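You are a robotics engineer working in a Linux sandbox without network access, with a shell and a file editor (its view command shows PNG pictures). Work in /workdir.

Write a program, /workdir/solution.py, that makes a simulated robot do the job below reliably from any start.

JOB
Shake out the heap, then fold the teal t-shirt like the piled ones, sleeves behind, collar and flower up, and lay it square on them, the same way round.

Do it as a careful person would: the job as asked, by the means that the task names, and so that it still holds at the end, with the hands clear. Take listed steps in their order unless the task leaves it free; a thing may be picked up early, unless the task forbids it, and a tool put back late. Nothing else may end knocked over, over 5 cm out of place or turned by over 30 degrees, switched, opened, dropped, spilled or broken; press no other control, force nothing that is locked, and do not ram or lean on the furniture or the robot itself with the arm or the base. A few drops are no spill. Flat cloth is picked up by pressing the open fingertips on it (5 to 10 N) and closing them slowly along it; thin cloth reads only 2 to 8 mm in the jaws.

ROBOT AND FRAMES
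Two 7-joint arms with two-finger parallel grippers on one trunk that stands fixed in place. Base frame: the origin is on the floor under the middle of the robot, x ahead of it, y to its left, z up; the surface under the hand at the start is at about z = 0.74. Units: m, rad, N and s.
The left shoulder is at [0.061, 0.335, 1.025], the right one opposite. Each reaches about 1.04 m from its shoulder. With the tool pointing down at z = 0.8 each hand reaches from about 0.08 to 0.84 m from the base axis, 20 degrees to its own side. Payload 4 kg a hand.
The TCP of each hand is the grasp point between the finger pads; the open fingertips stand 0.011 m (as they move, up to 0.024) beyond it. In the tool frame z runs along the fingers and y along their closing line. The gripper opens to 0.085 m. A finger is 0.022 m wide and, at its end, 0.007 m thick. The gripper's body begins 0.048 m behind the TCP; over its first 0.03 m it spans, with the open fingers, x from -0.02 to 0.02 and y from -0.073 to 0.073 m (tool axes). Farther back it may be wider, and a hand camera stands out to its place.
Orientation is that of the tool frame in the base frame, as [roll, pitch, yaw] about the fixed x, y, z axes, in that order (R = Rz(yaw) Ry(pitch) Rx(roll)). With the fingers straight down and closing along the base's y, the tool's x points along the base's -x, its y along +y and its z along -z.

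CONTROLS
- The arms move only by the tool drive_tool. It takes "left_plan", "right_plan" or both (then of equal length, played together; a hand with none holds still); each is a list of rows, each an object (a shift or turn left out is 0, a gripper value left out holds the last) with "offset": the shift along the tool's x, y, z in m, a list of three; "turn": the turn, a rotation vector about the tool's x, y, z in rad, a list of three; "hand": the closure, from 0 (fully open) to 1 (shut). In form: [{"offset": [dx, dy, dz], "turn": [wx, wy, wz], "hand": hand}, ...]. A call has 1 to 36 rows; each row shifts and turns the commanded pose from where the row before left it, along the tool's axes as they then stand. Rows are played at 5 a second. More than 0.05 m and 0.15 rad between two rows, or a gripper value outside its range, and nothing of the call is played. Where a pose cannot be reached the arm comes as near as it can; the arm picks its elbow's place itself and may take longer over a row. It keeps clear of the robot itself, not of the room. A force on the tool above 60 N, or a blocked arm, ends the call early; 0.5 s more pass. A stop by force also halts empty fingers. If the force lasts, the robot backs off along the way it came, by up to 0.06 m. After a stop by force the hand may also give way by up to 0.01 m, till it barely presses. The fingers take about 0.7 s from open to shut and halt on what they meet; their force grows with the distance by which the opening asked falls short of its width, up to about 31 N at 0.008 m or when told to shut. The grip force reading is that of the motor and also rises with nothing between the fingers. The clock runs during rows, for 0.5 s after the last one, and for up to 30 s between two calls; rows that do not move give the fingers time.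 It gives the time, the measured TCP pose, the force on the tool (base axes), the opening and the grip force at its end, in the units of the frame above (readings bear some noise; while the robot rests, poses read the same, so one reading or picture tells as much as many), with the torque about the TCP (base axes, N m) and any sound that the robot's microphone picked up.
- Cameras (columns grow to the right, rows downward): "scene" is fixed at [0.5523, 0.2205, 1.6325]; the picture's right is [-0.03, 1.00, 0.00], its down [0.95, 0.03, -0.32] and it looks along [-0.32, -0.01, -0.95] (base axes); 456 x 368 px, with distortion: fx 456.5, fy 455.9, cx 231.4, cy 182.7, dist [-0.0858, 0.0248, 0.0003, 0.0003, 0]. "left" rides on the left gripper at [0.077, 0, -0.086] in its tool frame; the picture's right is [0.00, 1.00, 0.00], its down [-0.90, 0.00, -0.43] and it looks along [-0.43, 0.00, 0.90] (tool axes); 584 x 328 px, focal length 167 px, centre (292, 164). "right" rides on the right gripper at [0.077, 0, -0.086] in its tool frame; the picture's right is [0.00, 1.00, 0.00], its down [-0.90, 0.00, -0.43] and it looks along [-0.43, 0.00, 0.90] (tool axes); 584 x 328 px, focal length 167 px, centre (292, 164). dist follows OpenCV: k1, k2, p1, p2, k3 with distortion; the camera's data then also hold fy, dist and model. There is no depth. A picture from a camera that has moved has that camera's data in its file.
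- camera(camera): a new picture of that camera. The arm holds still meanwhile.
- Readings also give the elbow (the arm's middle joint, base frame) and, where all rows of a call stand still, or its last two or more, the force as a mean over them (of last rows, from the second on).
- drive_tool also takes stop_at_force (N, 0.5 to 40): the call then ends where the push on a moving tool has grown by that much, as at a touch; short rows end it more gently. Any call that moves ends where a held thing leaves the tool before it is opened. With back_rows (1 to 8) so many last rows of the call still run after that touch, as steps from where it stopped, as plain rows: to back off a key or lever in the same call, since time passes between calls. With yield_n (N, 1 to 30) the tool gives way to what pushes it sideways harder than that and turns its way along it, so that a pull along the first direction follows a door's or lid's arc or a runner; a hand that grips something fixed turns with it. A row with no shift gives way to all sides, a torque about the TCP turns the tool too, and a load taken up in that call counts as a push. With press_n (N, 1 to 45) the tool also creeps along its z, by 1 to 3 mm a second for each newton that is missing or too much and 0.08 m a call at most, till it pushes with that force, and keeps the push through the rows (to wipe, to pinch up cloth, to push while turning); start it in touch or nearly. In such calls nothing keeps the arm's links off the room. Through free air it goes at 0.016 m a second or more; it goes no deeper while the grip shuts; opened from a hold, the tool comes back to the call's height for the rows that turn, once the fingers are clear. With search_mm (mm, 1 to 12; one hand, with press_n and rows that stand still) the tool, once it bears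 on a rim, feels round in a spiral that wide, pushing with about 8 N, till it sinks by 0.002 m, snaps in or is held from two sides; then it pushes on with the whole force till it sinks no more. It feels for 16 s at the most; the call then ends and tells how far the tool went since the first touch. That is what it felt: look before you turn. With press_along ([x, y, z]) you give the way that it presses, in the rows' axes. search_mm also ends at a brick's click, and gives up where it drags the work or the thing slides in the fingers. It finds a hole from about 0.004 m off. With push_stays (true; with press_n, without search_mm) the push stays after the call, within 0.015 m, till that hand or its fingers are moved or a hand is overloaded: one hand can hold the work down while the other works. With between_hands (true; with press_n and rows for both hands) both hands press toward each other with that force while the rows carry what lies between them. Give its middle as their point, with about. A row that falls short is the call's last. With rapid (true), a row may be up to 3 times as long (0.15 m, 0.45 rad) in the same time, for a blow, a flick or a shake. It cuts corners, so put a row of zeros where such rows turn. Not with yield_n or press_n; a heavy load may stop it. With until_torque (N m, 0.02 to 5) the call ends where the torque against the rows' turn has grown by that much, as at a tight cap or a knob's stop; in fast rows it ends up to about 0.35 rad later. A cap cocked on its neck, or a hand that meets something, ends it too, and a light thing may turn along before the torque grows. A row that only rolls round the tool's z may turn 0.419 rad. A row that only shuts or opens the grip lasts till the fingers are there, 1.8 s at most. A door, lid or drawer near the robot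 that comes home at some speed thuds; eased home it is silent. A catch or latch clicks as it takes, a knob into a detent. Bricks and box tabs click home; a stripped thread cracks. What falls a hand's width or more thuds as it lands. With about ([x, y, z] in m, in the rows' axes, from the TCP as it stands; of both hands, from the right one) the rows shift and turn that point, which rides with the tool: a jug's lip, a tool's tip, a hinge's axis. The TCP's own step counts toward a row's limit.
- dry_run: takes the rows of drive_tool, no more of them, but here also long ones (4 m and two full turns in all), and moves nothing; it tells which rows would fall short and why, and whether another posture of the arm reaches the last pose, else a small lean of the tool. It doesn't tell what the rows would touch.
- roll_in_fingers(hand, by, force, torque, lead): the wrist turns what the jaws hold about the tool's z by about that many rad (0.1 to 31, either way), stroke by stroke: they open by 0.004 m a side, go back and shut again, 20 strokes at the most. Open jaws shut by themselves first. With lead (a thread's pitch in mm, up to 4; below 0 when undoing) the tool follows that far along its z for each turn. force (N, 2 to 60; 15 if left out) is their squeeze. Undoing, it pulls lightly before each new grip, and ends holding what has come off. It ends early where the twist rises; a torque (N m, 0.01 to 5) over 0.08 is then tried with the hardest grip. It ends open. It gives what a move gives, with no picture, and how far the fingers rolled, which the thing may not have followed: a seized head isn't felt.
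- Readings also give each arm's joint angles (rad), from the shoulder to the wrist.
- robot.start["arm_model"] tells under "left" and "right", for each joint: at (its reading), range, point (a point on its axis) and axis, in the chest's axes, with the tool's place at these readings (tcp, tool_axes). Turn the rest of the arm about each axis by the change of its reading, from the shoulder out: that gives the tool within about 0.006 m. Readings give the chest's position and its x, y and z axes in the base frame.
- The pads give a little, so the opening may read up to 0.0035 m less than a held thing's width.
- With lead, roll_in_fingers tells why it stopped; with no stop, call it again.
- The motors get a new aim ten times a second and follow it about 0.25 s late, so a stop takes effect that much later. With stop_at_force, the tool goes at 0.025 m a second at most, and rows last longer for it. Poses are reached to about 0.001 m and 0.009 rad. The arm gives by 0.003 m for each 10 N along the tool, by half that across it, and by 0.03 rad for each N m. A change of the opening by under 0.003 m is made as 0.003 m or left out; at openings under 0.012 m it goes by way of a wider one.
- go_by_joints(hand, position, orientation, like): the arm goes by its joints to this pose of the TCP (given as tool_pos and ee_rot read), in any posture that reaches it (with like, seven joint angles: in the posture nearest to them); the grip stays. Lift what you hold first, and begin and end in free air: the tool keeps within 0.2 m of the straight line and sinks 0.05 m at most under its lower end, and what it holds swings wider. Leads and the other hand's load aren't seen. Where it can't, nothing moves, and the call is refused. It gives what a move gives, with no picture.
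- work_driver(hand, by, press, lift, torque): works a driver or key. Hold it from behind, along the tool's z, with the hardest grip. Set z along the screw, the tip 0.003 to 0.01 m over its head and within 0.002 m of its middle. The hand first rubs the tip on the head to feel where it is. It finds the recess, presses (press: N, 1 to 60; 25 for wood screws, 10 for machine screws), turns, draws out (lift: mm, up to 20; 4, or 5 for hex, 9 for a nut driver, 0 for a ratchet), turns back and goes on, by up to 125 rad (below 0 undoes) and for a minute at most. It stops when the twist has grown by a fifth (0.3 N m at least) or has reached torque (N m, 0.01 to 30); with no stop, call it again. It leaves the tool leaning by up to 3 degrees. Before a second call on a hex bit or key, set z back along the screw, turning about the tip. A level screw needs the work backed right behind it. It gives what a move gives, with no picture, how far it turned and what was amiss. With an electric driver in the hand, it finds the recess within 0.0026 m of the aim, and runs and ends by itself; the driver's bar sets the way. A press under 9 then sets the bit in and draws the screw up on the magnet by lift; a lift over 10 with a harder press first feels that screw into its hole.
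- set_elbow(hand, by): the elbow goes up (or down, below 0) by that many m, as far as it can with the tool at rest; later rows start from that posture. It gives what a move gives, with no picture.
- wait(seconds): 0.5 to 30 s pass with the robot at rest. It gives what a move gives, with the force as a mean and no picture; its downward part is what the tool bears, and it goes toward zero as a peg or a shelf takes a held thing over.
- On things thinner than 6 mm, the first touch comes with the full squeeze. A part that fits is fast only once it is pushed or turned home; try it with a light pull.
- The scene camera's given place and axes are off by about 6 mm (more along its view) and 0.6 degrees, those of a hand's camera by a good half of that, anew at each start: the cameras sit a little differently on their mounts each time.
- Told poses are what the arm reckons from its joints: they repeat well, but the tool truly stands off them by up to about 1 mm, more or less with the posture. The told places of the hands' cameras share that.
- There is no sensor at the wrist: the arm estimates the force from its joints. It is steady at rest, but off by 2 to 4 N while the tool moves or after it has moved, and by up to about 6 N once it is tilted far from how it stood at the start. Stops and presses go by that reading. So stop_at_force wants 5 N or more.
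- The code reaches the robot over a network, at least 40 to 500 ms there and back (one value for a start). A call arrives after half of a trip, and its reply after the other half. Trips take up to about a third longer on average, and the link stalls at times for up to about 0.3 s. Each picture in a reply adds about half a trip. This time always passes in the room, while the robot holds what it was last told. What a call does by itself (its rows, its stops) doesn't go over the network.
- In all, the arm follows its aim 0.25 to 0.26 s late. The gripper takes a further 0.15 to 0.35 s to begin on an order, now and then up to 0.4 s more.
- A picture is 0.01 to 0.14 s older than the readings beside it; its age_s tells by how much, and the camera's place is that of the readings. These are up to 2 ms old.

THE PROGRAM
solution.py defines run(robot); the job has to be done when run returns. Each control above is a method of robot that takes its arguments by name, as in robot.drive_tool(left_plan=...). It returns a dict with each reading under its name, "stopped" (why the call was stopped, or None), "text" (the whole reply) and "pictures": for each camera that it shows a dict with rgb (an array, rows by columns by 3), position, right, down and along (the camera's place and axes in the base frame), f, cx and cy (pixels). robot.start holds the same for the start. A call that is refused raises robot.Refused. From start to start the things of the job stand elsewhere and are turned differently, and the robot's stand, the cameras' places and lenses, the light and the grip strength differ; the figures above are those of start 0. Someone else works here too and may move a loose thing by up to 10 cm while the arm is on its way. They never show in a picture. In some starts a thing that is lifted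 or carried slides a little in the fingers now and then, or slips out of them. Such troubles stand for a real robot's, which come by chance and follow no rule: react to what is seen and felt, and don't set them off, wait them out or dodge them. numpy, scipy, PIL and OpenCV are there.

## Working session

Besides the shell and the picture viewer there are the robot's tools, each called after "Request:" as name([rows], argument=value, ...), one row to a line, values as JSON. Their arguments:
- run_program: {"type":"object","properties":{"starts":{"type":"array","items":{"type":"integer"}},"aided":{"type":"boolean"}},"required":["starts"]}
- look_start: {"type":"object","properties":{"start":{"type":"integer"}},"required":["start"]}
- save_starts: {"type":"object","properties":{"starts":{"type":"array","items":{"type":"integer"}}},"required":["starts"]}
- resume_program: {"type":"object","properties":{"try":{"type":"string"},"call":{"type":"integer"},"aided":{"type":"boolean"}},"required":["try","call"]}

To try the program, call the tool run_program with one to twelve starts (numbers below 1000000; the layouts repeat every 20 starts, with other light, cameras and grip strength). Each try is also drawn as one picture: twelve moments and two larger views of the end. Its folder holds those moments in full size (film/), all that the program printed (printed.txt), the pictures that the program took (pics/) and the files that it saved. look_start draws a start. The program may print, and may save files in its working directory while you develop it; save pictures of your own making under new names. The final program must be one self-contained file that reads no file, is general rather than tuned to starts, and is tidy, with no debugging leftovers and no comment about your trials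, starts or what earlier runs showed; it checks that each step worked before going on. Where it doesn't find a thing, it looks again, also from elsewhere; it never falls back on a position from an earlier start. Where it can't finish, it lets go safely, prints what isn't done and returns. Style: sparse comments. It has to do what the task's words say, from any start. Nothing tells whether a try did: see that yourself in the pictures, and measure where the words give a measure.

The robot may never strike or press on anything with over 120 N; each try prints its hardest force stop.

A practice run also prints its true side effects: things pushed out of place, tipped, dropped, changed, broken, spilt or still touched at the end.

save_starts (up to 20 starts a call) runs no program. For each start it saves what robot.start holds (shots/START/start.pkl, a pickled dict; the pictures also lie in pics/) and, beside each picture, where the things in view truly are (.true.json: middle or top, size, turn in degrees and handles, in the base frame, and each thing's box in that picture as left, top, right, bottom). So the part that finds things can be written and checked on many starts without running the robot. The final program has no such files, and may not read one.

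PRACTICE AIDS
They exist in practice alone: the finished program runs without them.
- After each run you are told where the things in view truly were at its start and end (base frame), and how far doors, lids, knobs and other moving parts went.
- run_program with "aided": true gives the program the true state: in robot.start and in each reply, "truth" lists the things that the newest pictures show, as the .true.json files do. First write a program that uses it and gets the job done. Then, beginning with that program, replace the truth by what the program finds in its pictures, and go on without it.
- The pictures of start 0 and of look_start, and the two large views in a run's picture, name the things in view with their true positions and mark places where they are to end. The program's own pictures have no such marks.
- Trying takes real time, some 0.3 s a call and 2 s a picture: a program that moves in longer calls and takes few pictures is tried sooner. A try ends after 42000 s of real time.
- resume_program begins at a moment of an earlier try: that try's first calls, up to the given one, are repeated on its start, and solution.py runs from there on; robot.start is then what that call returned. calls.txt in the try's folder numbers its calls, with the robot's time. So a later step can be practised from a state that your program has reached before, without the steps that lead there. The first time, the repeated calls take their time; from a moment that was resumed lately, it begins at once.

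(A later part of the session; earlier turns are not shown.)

```bash
cd /workdir; ls; ls dev runs; wc -l dev/*.py; cat dev/main.py
```

```text
dev
pics
runs
shots
solution.py
start0
dev:
base.py
build.py
common.py
dbg.py
heaps
main.py
old
om.py
sheet.py
sim.py
sv.sh
v0.py
v1.py
v_arm.py

runs:
002_start1
003_start0
004_start0
004_start1
004_start14
004_start19
004_start2
004_start3
004_start4
004_start5
004_start6
004_start7
004_start8
004_start9
005_start0
005_start1
005_start2
005_start3
005_start7
005_start9
006_start0
006_start1
006_start2
007_start3
007_start5
007_start7
  193 dev/base.py
    8 dev/build.py
   27 dev/common.py
   82 dev/dbg.py
  785 dev/main.py
   20 dev/om.py
   12 dev/sheet.py
  236 dev/sim.py
    1 dev/v0.py
    1 dev/v1.py
   48 dev/v_arm.py
 1413 total
"""Shakes out a heaped t-shirt, folds it like the piled ones and lays it on the pile.

The shirt is hung from one tip, then from pairs of corners, until its hem shows. By the hem it is
laid face down; sides and hem are folded onto its back, and it is turned over onto the pile.
"""
from collections import namedtuple

import cv2
import numpy as np
from scipy import ndimage
from scipy.spatial.transform import Rotation as Rot

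TABLE = 0.74
HANDS = ("left", "right")
SIDE = {"left": 1, "right": -1}
SHOULDER = {hand: np.array([0.06, 0.333 * side, 1.025]) for hand, side in SIDE.items()}
WRIST = 0.31
NEAREST, REACH = 0.25, 0.712
FINGERTIP = 0.0243
FULL_OPENING = 0.0852
LEFT_LIMIT = 0.55
BODY_WIDTH, BODY_LENGTH, HEM_TO_FLOWER = 0.305, 0.40, 0.25
CELL = 0.002
MAP_CORNER = np.array([1.0, 0.68])
MAP_SHAPE = (400, 620)

Pose = namedtuple("Pose", "p facing lean")
Grip = namedtuple("Grip", "xy facing lean")


class Setback(Exception):
    """A step did not work; the shirt has to be looked at anew."""


# Geometry

def norm(v):
    return float(np.linalg.norm(v))


def unit(v):
    return np.asarray(v, float) / max(norm(v), 1e-9)


def heading(v):
    return float(np.arctan2(v[1], v[0]))


def toward(angle):
    return np.array([np.cos(angle), np.sin(angle)])


def wrap(angle, period=2 * np.pi):
    return (angle + period / 2) % period - period / 2


def above(xy, height):
    return np.array([xy[0], xy[1], TABLE + height])


class Frame:
    """Axes on the table: the first runs along `angle`, the second to its left."""

    def __init__(self, origin, angle):
        self.origin, self.angle = np.asarray(origin, float), angle
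        self.along, self.across = toward(angle), toward(angle + np.pi / 2)

    def local(self, xy):
        return (xy - self.origin) @ self.along, (xy - self.origin) @ self.across

    def world(self, s, t):
        return self.origin + s * self.along + t * self.across


# Pictures

MAP_XY = (MAP_CORNER - CELL * np.moveaxis(np.indices(MAP_SHAPE), 0, -1)).astype(np.float32)


def to_cell(xy):
    return tuple(np.round((MAP_CORNER - xy) / CELL).astype(int))


def disc(radius):
    size = 2 * int(radius / CELL) + 1
    return cv2.getStructuringElement(cv2.MORPH_ELLIPSE, (size, size))


def project(pic, points):
    d = np.asarray(points, np.float32) - np.asarray(pic["position"], np.float32)
    x, y, z = (d @ np.asarray(pic[k], np.float32) for k in ("right", "down", "along"))
    ahead = z > 1e-3
    x, y = x / np.maximum(z, 1e-3), y / np.maximum(z, 1e-3)
    if pic.get("dist") is not None:
        k1, k2, p1, p2, k3 = (float(k) for k in pic["dist"])
        r2 = np.minimum(x * x + y * y, 1.0)
        gain = 1 + r2 * (k1 + r2 * (k2 + r2 * k3))
        x, y = (x * gain + 2 * p1 * x * y + p2 * (r2 + 2 * x * x),
                y * gain + 2 * p2 * x * y + p1 * (r2 + 2 * y * y))
    u, v = pic["f"] * x + pic["cx"], pic.get("fy", pic["f"]) * y + pic["cy"]
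    return np.where(ahead, u, -1e4).astype(np.float32), np.where(ahead, v, -1e4).astype(np.float32)


def to_map(pic, mask, height):
    """A mask of the picture as seen from straight above, if it lies at this height."""
    u, v = project(pic, np.dstack([MAP_XY, np.full(MAP_SHAPE, TABLE + height, np.float32)]))
    return cv2.remap(mask.astype(np.float32), u, v, cv2.INTER_LINEAR) > 0.5


def chroma(pic):
    light = np.log(cv2.GaussianBlur(pic["rgb"].astype(np.float32), (0, 0), 1.0) + 4)
    return light[..., 2] - light[..., 1], light[..., 1] - light[..., 0]


def mat_colour(pic):
    """The green mat is the colour reference of each camera."""
    blue, green = chroma(pic)
    mat = (green > 0.22) & (pic["rgb"][..., 1] > 50)
    return float(np.percentile(blue[mat], 35)), float(np.median(green[mat]))


def teal(pic, mat):
    blue, green = chroma(pic)
    mask = ((blue - mat[0] > 0.09) & (green - mat[1] > -0.13)).astype(np.uint8)
    return cv2.morphologyEx(mask, cv2.MORPH_OPEN, np.ones((3, 3), np.uint8))


def blobs(mask, least_area):
    mask = cv2.morphologyEx(mask.astype(np.uint8), cv2.MORPH_CLOSE, np.ones((3, 3), np.uint8))
    count, labels, stats, _ = cv2.connectedComponentsWithStats(mask)
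    areas = stats[:, cv2.CC_STAT_AREA] * CELL ** 2
    return [labels == i for i in sorted(range(1, count), key=lambda i: -areas[i]) if areas[i] >= least_area]


class Patch:
    """A piece of teal cloth on the map."""

    def __init__(self, teal_cells):
        self.teal = teal_cells
        self.mask = ndimage.binary_fill_holes(teal_cells)
        self.xy = MAP_XY[self.mask].astype(float)
        self.middle = self.xy.mean(0)

    def inward(self, tip):
        return unit(self.xy[np.linalg.norm(self.xy - tip, axis=1) < 0.05].mean(0) - tip)

    def extreme(self, score):
        return self.xy[score > score.max() - 0.003].mean(0)

    def tips(self):
        """What stands out of the bulk, the farthest first."""
        core = cv2.morphologyEx(self.mask.astype(np.uint8), cv2.MORPH_OPEN, disc(0.05))
        out = cv2.distanceTransform(1 - core, cv2.DIST_L2, 5)[self.mask] * CELL
        if not core.any():
            out = np.linalg.norm(self.xy - self.middle, axis=1)
        found = []
        while len(found) < 4 and out.max() >= 0:
            found.append(self.xy[out.argmax()])
            out[np.linalg.norm(self.xy - found[-1], axis=1) < 0.07] = -1
        return found


class Pile(Frame):
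    """The top shirt of the pile; its first axis points to the collar."""

    def __init__(self, patch, flower, height):
        best = None
        for angle in heading(patch.middle - flower) + np.radians(np.arange(-35, 35, 0.5)):
            s, t = Frame(patch.middle, angle).local(patch.xy[::3])
            low = s < np.percentile(s, 75)
            slack = np.ptp(t) * (np.percentile(s, 75) - s.min()) - 3 * CELL ** 2 * low.sum()
            if best is None or slack < best[0]:
                best = slack, angle
        frame = Frame(patch.middle, best[1])
        s, t = frame.local(patch.xy)
        super().__init__(frame.world((s.min() + s.max()) / 2, (t.min() + t.max()) / 2), best[1])
        self.length, self.width, self.height, self.flower = np.ptp(s), np.ptp(t), height, flower

    def corners(self, margin=0.0):
        return np.array([self.world(i * (self.length / 2 + margin), j * (self.width / 2 + margin))
                         for i in (-1, 1) for j in (-1, 1)])

    def blank(self, pic, mask):
        u, v = project(pic, [above(xy, z) for xy in self.corners(0.015) for z in (0.0, self.height)])
        if u.min() > -5e3:
            cv2.fillConvexPoly(mask, cv2.convexHull(np.c_[u, v].astype(np.int32)), 0)
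        return mask


def flowered(cells):
    """Flat, squarish teal things with a whole flower on them, each with the flower's place."""
    found = []
    for blob in blobs(cells, 0.012):
        patch = Patch(blob)
        holes = blobs(patch.mask & ~patch.teal, 0.004)
        size = cv2.minAreaRect(patch.xy.astype(np.float32))[1]
        if holes and len(patch.xy) * CELL ** 2 > 0.82 * size[0] * size[1]:
            found.append((patch, MAP_XY[holes[0]].mean(0).astype(float)))
    return found


class Body(Frame):
    """The part of a shirt next to its hem, as a rectangle; the first axis runs from hem to collar."""

    def __init__(self, patch, angles, depth=0.16):
        xy = patch.xy[::3]

        def fit(angle):
            s, t = Frame((0, 0), angle).local(xy)
            hem = np.partition(s, 150)[150] - 150 * 3 * CELL ** 2 / BODY_WIDTH
            zone = (s < hem + depth)
            low, high = np.percentile(t[zone], [5, 95])
            low, high = low - (high - low) / 18, high + (high - low) / 18
            inside = (zone & (s > hem) & (t > low) & (t < high)).sum()
            return inside / (zone.sum() + depth * (high - low) / (3 * CELL ** 2) - inside), angle, hem, low, high

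        coarse = max(fit(angle) for angle in angles)[1]
        self.match, angle, hem, low, high = max(fit(coarse + d) for d in np.radians(np.arange(-3, 3.1, 0.5)))
        super().__init__(Frame((0, 0), angle).world(hem, (low + high) / 2), angle)
        self.patch, self.width = patch, high - low
        self.s, self.t = self.local(patch.xy)
        self.length = self.s[np.abs(self.t) < 0.08].max()

    def face_up(self):
        spot = np.linalg.norm(MAP_XY - self.world(HEM_TO_FLOWER, 0), axis=2) < 0.04
        return self.patch.teal[spot].mean() < 0.6

    def side_at(self, s, side):
        return side * (side * self.t[np.abs(self.s - s) < 0.008]).max()

    def hem_at(self, t):
        return self.s[np.abs(self.t - t) < 0.008].min()

    def corner(self, side):
        return self.patch.extreme(np.where(self.s < 0.12, side * self.t - self.s, -1.0))


# Arms

def lean_turn(lean):
    return Rot.from_rotvec([-lean[1], lean[0], 0.0])


def tool_axes(pose):
    """Fingers down, camera on the side `facing`, the wrist leaning by the vector `lean`."""
    return (lean_turn(pose.lean) * Rot.from_euler("z", pose.facing)).as_matrix() @ np.diag([1.0, -1.0, -1.0])


def azimuth(hand, xy):
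    return heading(np.asarray(xy)[:2] - SHOULDER[hand][:2])


def wrist_span(hand, p, lean):
    angle = norm(lean)
    return norm(p + WRIST * np.append(np.sin(angle) * unit(lean), np.cos(angle)) - SHOULDER[hand])


def easy_lean(hand, p):
    return -toward(azimuth(hand, p)) * np.clip((p[2] - 0.98) * 2.8, 0.0, 1.2)


def reachable(hand, pose):
    lean, nudge = np.asarray(pose.lean, float), 0.02 * toward(azimuth(hand, pose.p))
    while wrist_span(hand, pose.p, lean) > REACH and norm(lean - nudge) < 1.6:
        lean = lean - nudge
    while wrist_span(hand, pose.p, lean) < NEAREST and norm(lean + nudge) < 1.6:
        lean = lean + nudge
    return pose._replace(lean=lean)


def easy_facing(hand, xy, angle):
    """Of the two equal ways to set the jaws, the one nearer the middle of the wrist's range."""
    return azimuth(hand, xy) + wrap(angle - azimuth(hand, xy), np.pi)


def plan_grip(hand, xy, facing, lean=(0.0, 0.0)):
    """The grip nearest the wished one that the arm reaches with both fingertips on the table."""
    wished = float(np.dot(lean, toward(facing)))
    options = [(abs(tilt - wished) + abs(swing), facing + swing, tilt)
               for swing in np.arange(-15, 16) * 0.1 for tilt in wished + np.arange(-16, 17) * 0.05]
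    for _, angle, tilt in sorted(options):
        if NEAREST <= wrist_span(hand, above(xy, FINGERTIP), tilt * toward(angle)) <= REACH:
            return Grip(np.asarray(xy, float), angle, tilt * toward(angle))
    raise Setback(f"the {hand} hand cannot reach the cloth")


def line_angle(left, right):
    """Heading from the right hand to the left, which never points to the right."""
    return np.pi / 2 + wrap(heading(left - right) - np.pi / 2)


def between(start, end, part, paired):
    if part == 0:
        return start
    poses = {hand: Pose(*(a + (b - a) * part for a, b in zip(start[hand], end[hand]))) for hand in start}
    if paired and len(poses) == 2:
        ends = [(line_angle(at["left"].p, at["right"].p), norm((at["left"].p - at["right"].p)[:2])) for at in (start, end)]
        angle, span = (a + (b - a) * part for a, b in zip(*ends))
        middle = (poses["left"].p + poses["right"].p)[:2] / 2
        for hand, side in SIDE.items():
            poses[hand].p[:2] = middle + side * span / 2 * toward(angle)
    return {hand: reachable(hand, pose) for hand, pose in poses.items()}


class Arms:
    def __init__(self, robot):
        self.robot, self.state, self.pose = robot, robot.start, {}
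        for hand in HANDS:
            self.read_pose(hand)

    def read_pose(self, hand):
        p = np.array(self.state[hand + "_tool_pos"], float)
        axes = Rot.from_euler("xyz", self.state[hand + "_ee_rot"]).as_matrix()
        lean = unit(-axes[:2, 2]) * np.arccos(np.clip(-axes[2, 2], -1, 1))
        near = azimuth(hand, p) - SIDE[hand] * self.state[hand + "_joint angles"][6]
        if hand in self.pose:
            near = self.pose[hand].facing
        self.pose[hand] = Pose(p, near + wrap(heading(lean_turn(lean).inv().apply(axes[:, 0])) - near), lean)

    def holds(self, hand):
        return 0.0015 < self.state[hand + "_gripper_width"] < 0.03

    def call(self, control, **arguments):
        self.state = getattr(self.robot, control)(**arguments)
        return not self.state["stopped"]

    def go_by_joints(self, hand, pose, like):
        rpy = Rot.from_matrix(tool_axes(pose)).as_euler("xyz")
        self.call("go_by_joints", hand=hand, position=pose.p.tolist(), orientation=rpy.tolist(), like=like)
        self.pose[hand] = pose
        self.read_pose(hand)

    def settle(self):
        self.call("wait", seconds=0.5)
        for hand in HANDS:
            self.read_pose(hand)

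    def play(self, rows, **options):
        """rows: for each row, hand -> (pose, opening or None). True if all of them were played."""
        for first in range(0, len(rows), 36):
            plans, rapid = {}, False
            for row in rows[first:first + 36]:
                for hand, (pose, opening) in row.items():
                    axes = tool_axes(self.pose[hand])
                    offset = axes.T @ (pose.p - self.pose[hand].p)
                    turn = Rot.from_matrix(axes.T @ tool_axes(pose)).as_rotvec()
                    entry = {"offset": offset.tolist(), "turn": turn.tolist()}
                    if opening is not None:
                        entry["hand"] = float(np.clip(1 - opening / FULL_OPENING, 0, 1))
                    plans.setdefault(hand + "_plan", []).append(entry)
                    rapid = rapid or norm(offset) > 0.0499 or norm(turn) > 0.1499
                    self.pose[hand] = pose
            done = self.call("drive_tool", **plans, **options, **({"rapid": True} if rapid else {}))
            for hand in rows[0]:
                if not done or "press_n" in options or norm(self.state[hand + "_tool_pos"] - self.pose[hand].p) > 0.015:
                    self.read_pose(hand)
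            if not done:
                return False
        return True

    def move(self, *legs, turn=0.24, paired=False, **options):
        """Each leg maps hands to a dict of p, facing, lean, opening and step (metres a row).

        Paired hands swing round their common middle, so their distance changes evenly.
        """
        now = {hand: self.pose[hand] for hand in HANDS if any(hand in leg for leg in legs)}
< truncated lines 429-568 >
...+ 2 * half + 1]
        size = 2 * (half + most) + 1
        misfit = cv2.matchTemplate(now[i:i + size, j:j + size], window, cv2.TM_SQDIFF) / window.size
        shifts = np.moveaxis(np.indices(misfit.shape), 0, -1) - most
        best = np.unravel_index((misfit + 0.0006 * (shifts ** 2).sum(2)).argmin(), misfit.shape)
        log("drift", hand, -CELL * shifts[best], float(misfit[best]))
        if misfit[best] > 0.2:
            raise Setback("the shirt has moved")
        return -CELL * shifts[best]

    # Handling

    def pinch(self, grips, jaws=None):
        """Presses the open fingertips on the cloth and closes them along it."""
        arms, jaws = self.arms, jaws or JAWS

        def over(grip, height, **more):
            tilt = norm(grip.lean)
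            up = np.append(np.sin(tilt) * unit(grip.lean), np.cos(tilt))
            p = above(grip.xy, height + 0.011 * np.sin(tilt)) + FINGERTIP * up
            return dict(p=p, facing=grip.facing, lean=grip.lean, **more)

        arms.move({hand: over(grip, 0.11, opening=jaws) for hand, grip in grips.items()}, paired=True)
        grips = {hand: grip._replace(xy=grip.xy + self.drift(hand, grip.xy)) for hand, grip in grips.items()}
        todo = dict(grips)
        for feel in (False, True, True):
            def leg(height, **more):
                return {hand: over(grip, height, **more) for hand, grip in todo.items()}

            if feel:
                arms.move(leg(0.03, opening=jaws + 0.012), leg(0.03), leg(0.031), leg(0.03), leg(0.002, step=0.015))
                closing = np.r_[np.full(2, jaws + 0.012), np.linspace(jaws, 0, 5), 0, 0]
                arms.play([{hand: (arms.pose[hand]._replace(p=arms.pose[hand].p + (0.0006 * (k % 2), 0, 0)), opening)
                            for hand in todo} for k, opening in enumerate(closing)], press_n=7)
            else:
                closing = [(-0.0042, 1), (-0.0042, 0.75), (-0.004, 0.5), (-0.0036, 0.25), (-0.003, 0), (-0.0026, 0),
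                           (-0.0022, 0)]
                arms.move(leg(0.012, step=0.04), *(leg(height, opening=part * jaws) for height, part in closing))
            todo = {hand: grip for hand, grip in todo.items() if not arms.holds(hand)}
            if not todo:
                return grips
        raise Setback("the cloth could not be pinched")

    def carry(self, *legs, hands=HANDS, **options):
        done = self.arms.move(*legs, **{"paired": hands == HANDS, **options})
        if not all(self.arms.holds(hand) for hand in hands):
            raise Setback("the cloth slipped out")
        if not done and "stop_at_force" not in options:
            raise Setback("a move was stopped")

    def let_go(self, opening=0.036):
        """Opens the jaws a little and backs out along the fingers."""
        arms = self.arms

        def back(distance, **more):
            return {hand: dict(p=pose.p - distance * tool_axes(pose)[:, 2], lean=pose.lean, **more)
                    for hand, pose in arms.pose.items()}

        arms.move(*(back(0.0005 * k, opening=opening) for k in range(1, 5)), back(0.06, step=0.03))

    def put_down(self):
        """Lowers whatever is still held onto the middle of the mat."""
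        arms = self.arms
        holding = [hand for hand in HANDS if arms.holds(hand)]
        if len(holding) == 1 and arms.pose[holding[0]].p[2] > TABLE + 0.15:
            hand, other = holding[0], HANDS[holding[0] == "left"]
            rest = SURVEY._replace(p=np.array([0.33, 0.52, 1.13])) if other == "left" else WAITING
            arms.move({other: dict(p=arms.pose[other].p + (0, 0, 0.08), opening=FULL_OPENING)}, {other: rest._asdict()})
            arms.move({hand: dict(p=above((0.50, 0.26), 0.45))}, {hand: dict(p=above((0.44, 0.24), 0.12))})
        self.let_go(FULL_OPENING)

    def stretch(self, hold, xy, height):
        slack = hold.span
        hold.span = min(slack + 0.3, 0.60)
        self.carry(hold.at(xy, height, step=0.005), turn=0.1, stop_at_force=5)
        hold.span = max(self.arms.line()[2] - 0.018, slack - 0.01)
        log("stretched", slack, hold.span)

    def tip_grip(self, hand, tip):
        inward = self.patch.inward(tip)
        return plan_grip(hand, tip + 0.022 * inward, easy_facing(hand, tip, heading(inward)))

    # Unfolding

    def shake_out(self, choice):
        """The left hand shakes the shirt by one tip and lays it out; the right takes the far end."""
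        arms = self.arms
        tips = self.patch.tips()
        grip = self.pinch({"left": self.tip_grip("left", tips[choice % len(tips)])}, 0.056)["left"]
        start, end = np.array([0.43, self.free_side() + 0.04]), np.array([0.68, 0.52])
        way = unit(end - start)
        shakes = [{"left": dict(p=above(start + (0.05, 0.08) + 0.065 * sign * way, 0.57), step=0.14)}
                  for sign in (1, -1, 1, -1)]
        self.carry({"left": dict(p=above(grip.xy, 0.25)), "right": dict(p=np.array([0.40, -0.2, 1.04]))},
                   {"left": dict(p=above(start + (0.05, 0.08), 0.57), facing=heading(way))}, *shakes,
                   {"left": dict(p=above(start, 0.52))}, hands=["left"])
        self.carry({"left": dict(p=above(start + 0.25 * way, 0.24)), "right": dict(facing=heading(way))},
                   {"left": dict(p=above(end, 0.12), step=0.06),
                    "right": dict(p=above(start - 0.02 * way, 0.25), lean=-0.3 * way, opening=0.056)}, hands=["left"])
        pic, mask = self.look("right")
        found = blobs(to_map(pic, self.pile.blank(pic, mask), 0.006), 0.004)
        if not found:
            raise Setback("the shirt's far end was not found")
        self.patch = Patch(found[0])
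        tip = self.patch.extreme(np.linalg.norm(self.patch.xy - end, axis=1) * (self.patch.xy @ way < end @ way))
        tip = aid_tip(self, tip)
        self.pinch({"right": self.tip_grip("right", tip)}, 0.056)
        self.spread()

    def free_side(self):
        """The y from which on the table is clear of the pile and its board."""
        return max(self.pile.corners()[:, 1].max() + 0.10, 0.02)

    def spread(self):
        """Stretches and shakes what both hands hold, and draws it out on the table toward the robot."""
        hold, middle = Hold(self.arms), self.arms.line()[0]
        hold.span -= 0.02
        spot = np.array([0.60, 0.26])
        self.carry(hold.at(middle, 0.2), hold.at(spot, 0.44, np.pi / 2))
        self.stretch(hold, spot, 0.44)
        y = min(self.free_side() - 0.02 + hold.span / 2, LEFT_LIMIT - hold.span / 2)
        self.carry(*(hold.at(np.array([x, y]), z, step=0.12) for x, z in ((0.66, 0.47), (0.56, 0.44), (0.70, 0.42))),
                   *(hold.at(np.array([x, y]), z, step=step)
                     for x, z, step in ((0.70, 0.34, 0.06), (0.42, 0.07, 0.06), (0.30, 0.032, 0.04))))
        self.chord = [self.arms.pose[hand].p[:2] for hand in HANDS]
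        self.let_go(0.05)

    def next_corners(self):
        """Takes the corner that trailed farthest, and the end of the held edge opposite it."""
        patch = self.patch
        frame = Frame(np.mean(self.chord, axis=0), heading(self.chord[0] - self.chord[1]) - np.pi / 2)
        s, t = frame.local(patch.xy)
        deep = patch.extreme(np.where(s > 0.6 * s.max(), s + 0.3 * np.abs(t), 0.0))
        side = -np.sign(frame.local(deep)[1])
        end = patch.extreme(side * t - 0.3 * s)
        tips = (end, deep) if side > 0 else (deep, end)
        self.pinch({hand: self.tip_grip(hand, tip) for hand, tip in zip(HANDS, tips)}, 0.056)
        self.spread()

    def lay_by_hem(self, body):
        """Hangs the shirt from its hem and lays it face down, the hem toward the pile."""
        face_up = aid_face(self, body.face_up())
        spots = []
        for side in (1, -1):
            t = body.local(body.corner(side))[1] - side * 0.024
            spots.append(body.world(body.hem_at(t) + INSET, t))
        across = wrap(heading(spots[0] - spots[1]) - np.pi / 2)
        first_is_left = abs(across) < np.pi / 2 if abs(abs(across) - np.pi / 2) > 0.3 else face_up
        spots = dict(zip(HANDS, spots if first_is_left else spots[::-1]))
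        left_far = first_is_left == face_up
        angle = 0.1 if left_far else np.pi
        log("hem", "face up" if face_up else "face down", "left far" if left_far else "left near")
        frame = Frame((0.525, self.free_side()), np.pi / 2 + wrap(angle, np.pi))
        ends = {hand: frame.world(0.2, 0) + side * 0.13 * toward(angle) for hand, side in SIDE.items()}
        self.pinch(line_grips(spots, ends, angle))
        hold, middle = Hold(self.arms), self.arms.line()[0]
        spot = np.array([0.53, 0.24])
        self.carry(hold.at(middle + 0.06 * body.along, 0.14), hold.at(spot, 0.47, np.pi / 2))
        self.stretch(hold, spot, 0.47)
        run = min(0.47, (LEFT_LIMIT - 0.02 if left_far else 0.46) - frame.origin[1])
        self.carry(hold.at(frame.world(0.2, 0), 0.47, angle), hold.at(frame.world(run, 0), 0.43))
        self.carry(*(hold.at(frame.world(s, 0), z, step=step)
                     for s, z, step in ((run - 0.02, 0.38, 0.05), (0.07, 0.06, 0.06), (INSET, 0.03, 0.03))))
        self.let_go()
        return frame.angle

    def flatten(self):
        expected, pairs, shakes = aid_expected(self), 0, 0
        for _ in range(10):
            try:
                patch = self.survey()
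                body = None if expected is None else Body(patch, expected + np.radians(np.arange(-36, 37, 3)))
                if body:
                    log("body", body.match, body.width, body.length, np.degrees(body.angle), body.origin, body.face_up())
                if body and body.match > 0.86 and 0.82 < body.width / BODY_WIDTH < 1.12:
                    if self.lies_ready(body):
                        return body
                    self.chord = None
                    expected = self.lay_by_hem(body)
                    continue
                if expected is not None and self.chord is not None and pairs < 3:
                    pairs += 1
                    self.next_corners()
                else:
                    pairs, shakes = 0, shakes + 1
                    self.shake_out(shakes - 1)
                expected = np.pi
            except Setback as setback:
                log("setback", setback)
                self.put_down()
                expected = None
        raise Setback("the shirt could not be laid flat")

    def lies_ready(self, body):
        return (body.length > 0.92 * BODY_LENGTH and body.width > 0.93 * BODY_WIDTH and not body.face_up()
                and abs(wrap(body.angle - np.pi / 2)) < 0.45)

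    # Folding

    def fold_over(self, grips, shifts, rolls, rise=0.33):
        """Carries each grip by its shift in a flat arc, tipping the wrist the same way."""
        start = {hand: self.arms.pose[hand] for hand in grips}
        legs = []
        for angle in np.linspace(0, np.pi, 9)[1:]:
            part = (1 - np.cos(angle)) / 2
            legs.append({hand: dict(p=above(grips[hand].xy + part * shifts[hand], FINGERTIP + 0.018 * angle / np.pi
                                            + rise * norm(shifts[hand]) * np.sin(angle)),
                                    lean=pose.lean + rolls[hand] * unit(shifts[hand]) * angle / np.pi, step=0.04)
                         for hand, pose in start.items()})
        self.carry(*legs, turn=0.14, paired=False)
        self.let_go(0.03)

    def fold_side(self, body, side, line):
        """Folds sleeve and side over the line that runs at `line` beside the body's axis."""
        sleeve = body.local(body.patch.extreme(np.where(body.s > 0.2, side * body.t + 0.2 * body.s, -1.0)))
        hem = body.hem_at(body.side_at(0.04, side) - side * 0.025) + 0.022
        places = {"left": (sleeve[0], sleeve[1] - side * 0.026), "right": (hem, body.side_at(hem, side) - side * INSET)}
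        grips, shifts = {}, {}
        for hand, (s, t) in places.items():
            xy = body.world(s, t)
            grips[hand] = plan_grip(hand, xy, easy_facing(hand, xy, body.angle))
            shifts[hand] = (2 * (line - t) - side * OVER) * body.across
        log("side", side, places, shifts)
        self.fold_over(self.pinch(grips), shifts, {"left": ROLL, "right": ROLL})

    def end_grips(self, body, end_spots, end_angle):
        """Grips across the near edge of a face-down strip; the left hand takes what will be its left."""
        offset = body.width / 2 - 0.024
        spots = {hand: body.world(body.hem_at(-side * offset) + INSET, -side * offset) for hand, side in SIDE.items()}
        return line_grips(spots, end_spots or spots, end_angle, 0.22)

    def fold(self, body):
        half = self.pile.width / 2
        near = np.radians(np.arange(-9, 10, 3))
        axis, angle = body.origin, body.angle
        for side in (-1, 1):
            self.fold_side(body, side, body.local(axis)[1] + side * half)
            body = Body(self.survey(), angle + near)
            log("after side", body.match, body.width, body.length, np.degrees(body.angle), body.origin)
        shift = 2 * (body.length - self.pile.length - INSET) * body.along
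        grips = self.pinch(self.end_grips(body, None, body.angle - np.pi / 2))
        self.fold_over(grips, {hand: shift for hand in HANDS}, {hand: 0.0 for hand in HANDS})
        body = Body(self.survey(), angle + near)
        log("after hem", body.match, body.width, body.length, np.degrees(body.angle), body.origin)
        return body

    def place(self, packet):
        pile = self.pile
        angle = pile.angle + np.pi / 2
        ends = {hand: pile.world(0, side * 0.07) for hand, side in SIDE.items()}
        self.pinch(self.end_grips(packet, ends, angle))
        hold, middle = Hold(self.arms, 0.22), self.arms.line()[0]
        top = pile.height + packet.length + 0.05
        over, start = middle + 0.45 * packet.length * packet.along, pile.world(pile.length / 2 + 0.04, 0)
        self.carry(hold.at(middle + 0.03 * packet.along, 0.08, step=0.03), hold.at(over, top, step=0.045),
                   hold.at(start, top, angle, step=0.045), turn=0.14)
        self.look("scene"), self.look("left")
        end = INSET - packet.length / 2
        self.carry(hold.at(pile.world(pile.length / 2 + 0.02, 0), top - 0.05, step=0.03),
                   hold.at(pile.world(end + 0.04, 0), pile.height + 0.065, step=0.04),
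                   hold.at(pile.world(end, 0), pile.height + 0.036, step=0.02))
        self.let_go()
        self.arms.move({"left": dict(p=self.arms.pose["left"].p + (0, 0.08, 0.1)),
                        "right": dict(p=self.arms.pose["right"].p + (0, -0.05, 0.1))}, {"left": SURVEY._asdict()})
        self.flower_ray(pile.origin, pile.height + 0.025)
        self.look("left")

    def run(self):
        self.get_ready()
        self.find_pile()
        self.place(self.fold(self.flatten()))


def run(robot):
    job = Job(robot)
    try:
        job.run()
    except Setback as setback:
        job.put_down()
        print("Not done:", setback)
```

```bash
cd /workdir; cat dev/dbg.py; cat dev/build.py; cat dev/v_arm.py; cat dev/v1.py; cat dev/sv.sh
```

```text
import json, time, sys, traceback
class Enough(Exception): pass
class Spy:
    """Development wrapper: logs every call to log.txt."""
    def __init__(self, robot):
        self._r = robot; self.start = robot.start; self.Refused = robot.Refused
        self._n = 0; self._t0 = time.time(); self._f = open("log.txt", "a", buffering=1); self.truth = None; self.t = 0
        self._truth(robot.start)
    def note(self, *a):
        def fmt(x):
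            if isinstance(x, dict): return "{" + ", ".join(f"{k}: {fmt(v)}" for k, v in x.items()) + "}"
            if isinstance(x, (np.ndarray, float, np.floating, tuple)): return str(np.round(np.asarray(x, float), 3).tolist())
            return str(x)
        self._f.write("# " + " ".join(fmt(x) for x in a) + "\n")
    def _truth(self, r):
        for t in r.get("truth", []) or []:
            if t["name"] == "teal t-shirt": self.truth = t; return t
    def __getattr__(self, name):
        def call(**kw):
            if time.time() - self._t0 > OPT.get("real", 1e9): raise Enough()
            f = sys._getframe(1); names = []
            while f and len(names) < 9: names.append(f.f_code.co_name); f = f.f_back
            tag = "/".join([n for n in names if n not in ("call", "play", "move", "look", "carry", "run", "main_run", "<dictcomp>", "<module>", "flatten", "<listcomp>", "<genexpr>")][:3][::-1])
            r = getattr(self._r, name)(**kw); self._n += 1; self.t = r.get("time_s") or self.t
            s = f"{self._n} t={self.t} rt={time.time()-self._t0:.0f} [{tag}] {name} "
            if name == "camera":
                cam = kw["camera"]; pic = r["pictures"][cam]; fn = f"c{self._n:03d}_{cam}"
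                cv2.imwrite(fn + ".png", np.ascontiguousarray(pic["rgb"][:, :, ::-1]))
                meta = {k: (v.tolist() if hasattr(v, "tolist") else v) for k, v in pic.items() if k != "rgb"}
                t = self._truth(r); meta["truth"] = r.get("truth"); meta["tag"] = tag
                meta["hands"] = self.__dict__.get("_hands")
                json.dump(meta, open(fn + ".json", "w"))
                s += cam
                if t: s += f" own={t['own_corners']} neck={t.get('neck')} open={t['lies_open']} top={t['top_z']}"
            else:
                s += " ".join(f"{k}={len(v) if k.endswith('plan') else v}" for k, v in kw.items() if k not in ("like", "position", "orientation"))
                if r.get("stopped"): s += " STOP " + r["stopped"][:110]
                extra = [l for l in r["text"].split("\n") if l and not l.startswith(("time_s", "left_", "right_", "left joints", "right joints", "chest", "stopped"))]
                if extra: s += " || " + " | ".join(extra)[:400]
                if "left_tool_pos" in r:
                    self._hands = {h: [r[h + "_tool_pos"], r[h + "_ee_rot"], r[h + "_gripper_width"]] for h in HANDS}
                    for h in HANDS:
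                        if h + "_plan" in kw or kw.get("hand") == h:
                            want = JOB[0].arms.pose[h] if JOB else None
                            err = ""
                            if want is not None and name == "drive_tool":
                                da = Rot.from_matrix(tool_axes(want).T @ Rot.from_euler("xyz", r[h + "_ee_rot"]).as_matrix()).magnitude()
                                err = f" err={np.round(1000*(r[h+'_tool_pos']-want.p)).astype(int).tolist()},{da:.2f}"
                            s += f"\n      {h[0]} p={np.round(r[h+'_tool_pos'],3).tolist()}{err} F={r[h+'_force']} w={r[h+'_gripper_width']} g={r[h+'_gripper_force']} q={np.round(r[h+'_joint angles'],1).tolist()} e={np.round(r[h+'_elbow'],2).tolist()}"
            self._f.write(s + "\n")
            return r
        return call
SPY, JOB, OPT = [], [], {}
OVER, ROLL = 0.01, 0.6
def log(*a): SPY[0].note(*a)
def aid_tip(job, tip):
    if OPT.get("aid_tip"):
        own = np.array(job.robot.truth["own_corners"])[2:, :2]
        s = max(own, key=lambda p: norm(p - job.arms.pose["left"].p[:2]))
        near = np.linalg.norm(job.patch.xy - s, axis=1) < 0.025
        out = -job.patch.inward(s)
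        return job.patch.extreme(np.where(near, job.patch.xy @ out, -9))
    return tip
def aid_face(job, face): return face
def aid_expected(job): return OPT.get("expected")
def run(robot):
    spy = Spy(robot); SPY[:] = [spy]
    key = tuple(np.round(list(robot.start["left_tool_pos"]) + list(robot.start["right_tool_pos"]), 3).tolist())
    OPT.clear(); OPT.update(VARIANTS.get("all", {})); OPT.update(VARIANTS.get(STARTS.get(key), {}))
    globals().update({k: v for k, v in OPT.items() if k.isupper()})
    log("options", STARTS.get(key), str(OPT))
    job = Job(spy); JOB[:] = [job]
    try:
        OPT.get("main", Job.run)(job)
    except Setback as e:
        log("NOT DONE", e); print("Not done:", e)
    except Enough:
        log("ENOUGH"); print("time cap")
    except Exception:
        log(traceback.format_exc()); print(traceback.format_exc()[-400:])
import sys, pickle, glob, numpy as np
# build.py variants.py out
starts={}
for f in glob.glob('/workdir/shots/*/start.pkl'):
    s=pickle.load(open(f,'rb')); starts[tuple(np.round(s['left_tool_pos']+s['right_tool_pos'],3).tolist())]=int(f.split('/')[-2])
src=open('/workdir/dev/main.py').read()+open('/workdir/dev/dbg.py').read()+f"STARTS = {starts}\n"+open(sys.argv[1]).read()
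open(sys.argv[2] if len(sys.argv)>2 else '/workdir/solution.py','w').write(src)
print(len(starts),'starts known')
def poly_patch(points, origin, angle):
    f = Frame(origin, angle); m = np.zeros(MAP_SHAPE, np.uint8)
    cv2.fillPoly(m, [np.array([to_cell(f.world(s, t))[::-1] for t, s in points], np.int32)], 1)
    return Patch(m > 0)
def mirror(h): return h + [(-x, y) for x, y in h[::-1]]
FLAT = [(0.152,0),(0.152,0.245),(0.19,0.215),(0.248,0.29),(0.152,0.372),(0.05,0.40)]
def arm_test(job):
    job.get_ready(); job.find_pile(); job.survey(); arms = job.arms
    tip = job.patch.tips()[0]; inward = job.patch.inward(tip)
    kind = OPT["kind"]
    if kind == "tip": grip = job.tip_grip("left", tip)
    else: grip = plan_grip("left", tip + OPT["inset"] * inward, easy_facing("left", tip, heading(inward) + np.pi / 2))
    job.pinch({"left": grip}, OPT["jaws"]); job.look("left")
    arms.move({"left": dict(p=above(grip.xy, 0.12))}, {"left": dict(p=above((0.94, 0.40), 0.42), facing=0.0)})
    arms.move({"left": dict(p=above((0.98, 0.42), 0.12))})
    job.let_go(0.08); arms.move({"left": dict(p=above((0.75, 0.40), 0.25))}); job.look("left")
    job.pile.height += 0.01
    arms.holds = lambda hand: True
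    job.drift = lambda hand, xy: np.zeros(2)
    def stretch(hold, xy, height): hold.span += 0.01
    job.stretch = stretch
    def state(points, origin, angle):
        rise = {hand: dict(p=np.append(pose.p[:2], max(pose.p[2], TABLE + 0.14)), lean=pose.lean) for hand, pose in arms.pose.items()}
        arms.move(rise, {"left": dict(SURVEY._asdict(), opening=FULL_OPENING), "right": dict(WAITING._asdict(), opening=FULL_OPENING)}, paired=True)
        arms.settle()
        job.patch = poly_patch(points, origin, angle)
        return Body(job.patch, [angle])
    up = OPT["up"]; Body.face_up = lambda self: up
    for step in OPT["steps"]:
        log("STEP", step)
        if step == "corners":
            job.chord = [np.array([0.3, 0.53]), np.array([0.3, 0.06])]; d = 1 if up else -1
            state([(0.25, 0), (d * 0.15, 0.28), (-0.25, 0)], (0.29, 0.295), 0.0); job.next_corners()
        if step == "hem":
            job.lay_by_hem(state(mirror([(0.152, 0), (0.152, 0.25), (0.24, 0.29)]), (0.57, 0.29), np.pi))
        if step == "again":
            job.lay_by_hem(state(mirror(FLAT), (0.525, job.free_side()), np.pi / 2 + 0.1))
        if step == "fold":
            o, a = (0.525, job.free_side()), np.pi / 2 + (0 if up else 0.1)
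            for side in (-1, 1): job.fold_side(state(mirror(FLAT), o, a), side, side * 0.09)
            body = state(mirror([(0.09, 0), (0.09, 0.39)]), o, a)
            grips = job.pinch(job.end_grips(body, None, body.angle - np.pi / 2))
            job.fold_over(grips, {h: 0.30 * body.along for h in HANDS}, {h: 0.0 for h in HANDS})
            job.place(state(mirror([(0.09, 0.17), (0.09, 0.39)]), o, a))
VARIANTS = {"all": dict(main=arm_test, kind="tip", jaws=0.056, up=False, steps=["hem", "fold"]),
    0: dict(steps=["corners", "hem", "again"]), 1: dict(up=True, steps=["corners", "hem", "again"], jaws=0.04),
    2: dict(kind="edge", inset=0.02, jaws=0.046), 3: dict(kind="edge", inset=0.026, jaws=0.046, up=True),
    5: dict(kind="edge", inset=0.014, jaws=0.046, steps=["fold"]), 7: dict(kind="edge", inset=0.018, jaws=0.034, up=True, steps=["again", "fold"])}
VARIANTS = {"all": {"expected": np.pi/2}}
#!/bin/bash
# sv.sh dir out [pattern] [cols] [res]: top views of the pictures whose log line matches
d=$1; pat=${3:-survey}
files=$(grep -E "camera" $d/log.txt | grep -E "\[.*($pat).*\]" | awk -v d=$d '{for(i=1;i<=NF;i++) if($i=="camera") printf "%s/c%03d_%s.png\n", d, $1, $(i+1)}')
BOX=${BOX:-"(0.2,0.82,-0.06,0.64)"} python3 /workdir/dev/om.py $2 ${4:-5} ${5:-0.0025} $files
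```

```bash
cd /workdir; sed -n 335,490p dev/main.py
```

```text
        for hand in HANDS:
            self.read_pose(hand)

    def play(self, rows, **options):
        """rows: for each row, hand -> (pose, opening or None). True if all of them were played."""
        for first in range(0, len(rows), 36):
            plans, rapid = {}, False
            for row in rows[first:first + 36]:
                for hand, (pose, opening) in row.items():
                    axes = tool_axes(self.pose[hand])
                    offset = axes.T @ (pose.p - self.pose[hand].p)
                    turn = Rot.from_matrix(axes.T @ tool_axes(pose)).as_rotvec()
                    entry = {"offset": offset.tolist(), "turn": turn.tolist()}
                    if opening is not None:
                        entry["hand"] = float(np.clip(1 - opening / FULL_OPENING, 0, 1))
                    plans.setdefault(hand + "_plan", []).append(entry)
                    rapid = rapid or norm(offset) > 0.0499 or norm(turn) > 0.1499
                    self.pose[hand] = pose
            done = self.call("drive_tool", **plans, **options, **({"rapid": True} if rapid else {}))
            for hand in rows[0]:
                if not done or "press_n" in options or norm(self.state[hand + "_tool_pos"] - self.pose[hand].p) > 0.015:
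                    self.read_pose(hand)
            if not done:
                return False
        return True

    def move(self, *legs, turn=0.24, paired=False, **options):
        """Each leg maps hands to a dict of p, facing, lean, opening and step (metres a row).

        Paired hands swing round their common middle, so their distance changes evenly.
        """
        now = {hand: self.pose[hand] for hand in HANDS if any(hand in leg for leg in legs)}
        rows = []
        for leg in legs:
            goal = dict(now)
            for hand, way in leg.items():
                p = np.asarray(way.get("p", now[hand].p), float)
                lean = way.get("lean", easy_lean(hand, p) if "p" in way else now[hand].lean)
                goal[hand] = reachable(hand, Pose(p, way.get("facing", now[hand].facing), lean))
            step = min(way.get("step", 0.07) for way in leg.values())
            for count in range(1, 200):
                path = [between(now, goal, k / count, paired) for k in range(count + 1)]
                if all(norm(b[hand].p - a[hand].p) <= step + 1e-6 and
                       np.hypot(b[hand].facing - a[hand].facing, norm(b[hand].lean - a[hand].lean)) <= turn
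                       for a, b in zip(path, path[1:]) for hand in now):
                    break
            rows += [{hand: (pose, leg.get(hand, {}).get("opening")) for hand, pose in poses.items()}
                     for poses in path[1:]]
            now = goal
        return self.play(rows, **options)

    def line(self):
        """Middle, heading from the right hand to the left, and distance of the two hands."""
        left, right = self.pose["left"].p, self.pose["right"].p
        return (left + right)[:2] / 2, line_angle(left, right), norm(left - right)


class Hold:
    """Both hands on a level line, each keeping its facing relative to that line."""

    def __init__(self, arms, spread=None):
        _, self.angle, self.span = arms.line()
        self.twist = {hand: np.pi * round((arms.pose[hand].facing - self.angle) / np.pi) for hand in HANDS}
        self.spread = spread

    def at(self, xy, height, angle=None, **more):
        self.angle = self.angle if angle is None else angle
        leg = {}
        for hand, side in SIDE.items():
            out = side * toward(self.angle)
            leg[hand] = dict(p=above(xy + out * self.span / 2, height), facing=self.angle + self.twist[hand], **more)
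            if self.spread is not None:
                leg[hand]["lean"] = self.spread * out
        return leg


def line_grips(spots, end_spots, end_angle, spread=0.0):
    """Grips that close across the line between the hands and keep the wrists in range until the end."""
    angle = line_angle(spots["left"], spots["right"])
    grips = {}
    for hand, side in SIDE.items():
        twist = min((-np.pi, 0.0, np.pi), key=lambda d: max(abs(angle + d - azimuth(hand, spots[hand])),
                                                            abs(end_angle + d - azimuth(hand, end_spots[hand]))))
        grips[hand] = plan_grip(hand, spots[hand], angle + twist, side * spread * toward(angle))
    return grips


# The job

SURVEY = Pose(np.array([0.30, 0.30, 1.13]), 0.0, np.array([-0.44, 0.0]))
WAITING = Pose(np.array([0.42, -0.06, 1.04]), 0.3, np.array([-0.2, -0.1]))
JAWS = 0.046
INSET = 0.016


class Job:
    def __init__(self, robot):
        self.robot, self.arms = robot, Arms(robot)
        self.mat, self.pile, self.patch = {}, None, None

    # Looking

    def look(self, camera):
        pic = self.robot.camera(camera=camera)["pictures"][camera]
        if camera not in self.mat:
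            self.mat[camera] = mat_colour(pic)
        return pic, teal(pic, self.mat[camera])

    def get_ready(self):
        arms = self.arms
        for hand, pose, like in (("right", WAITING, [0.6, 0.3, 0.0, 1.6, 0.0, 1.1, -0.3]),
                                 ("left", SURVEY, [0.3, -0.1, 0.3, 1.8, 0.0, 1.0, 0.0])):
            if abs(arms.pose[hand].facing - azimuth(hand, arms.pose[hand].p)) > 2.0:
                arms.go_by_joints(hand, pose, like)
        arms.move({"left": dict(SURVEY._asdict(), opening=FULL_OPENING),
                   "right": dict(WAITING._asdict(), opening=FULL_OPENING)})
        for hand in HANDS:
            self.look(hand)

    def flower_ray(self, xy, height):
        self.arms.move({"right": dict(p=above(xy - (0.07, 0.0), 0.30), facing=0.0, lean=(-0.3, 0.0))})
        pic, mask = self.look("right")
        found = flowered(to_map(pic, mask, height))
        if not found:
            return None
        patch, flower = min(found, key=lambda f: norm(f[1] - xy))
        return pic, patch, flower

    def find_pile(self):
        """The pile's height comes from two views of its flower, its outline from straight above."""
        height = 0.05
        for y in (-0.08, -0.35, 0.1):
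            first = self.flower_ray(np.array([0.44, y]), height)
            if first is None:
                continue
            aside = first[2] + (0.0, -0.2 if y > first[2][1] else 0.2)
            second = self.flower_ray(aside, height)
            if second is None:
                continue
            slopes = [(flower - np.array(pic["position"])[:2]) / (pic["position"][2] - TABLE - height)
                      for pic, _, flower in (first, second)]
            gap = slopes[0] - slopes[1]
            height += float((first[2] - second[2]) @ gap / (gap @ gap))
            top = self.flower_ray(second[1].middle, height)
            if top is not None:
                self.pile = Pile(top[1], top[2], height)
                log("pile", self.pile.origin, np.degrees(self.pile.angle), self.pile.length, self.pile.width, height)
                return
        raise Setback("the pile was not found")

    def survey(self):
        arms = self.arms
        rise = {hand: dict(p=np.append(pose.p[:2], max(pose.p[2], TABLE + 0.14)), lean=pose.lean)
                for hand, pose in arms.pose.items()}
        arms.move(rise, {"left": dict(SURVEY._asdict(), opening=FULL_OPENING),
                         "right": dict(WAITING._asdict(), opening=FULL_OPENING)}, paired=True)
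```

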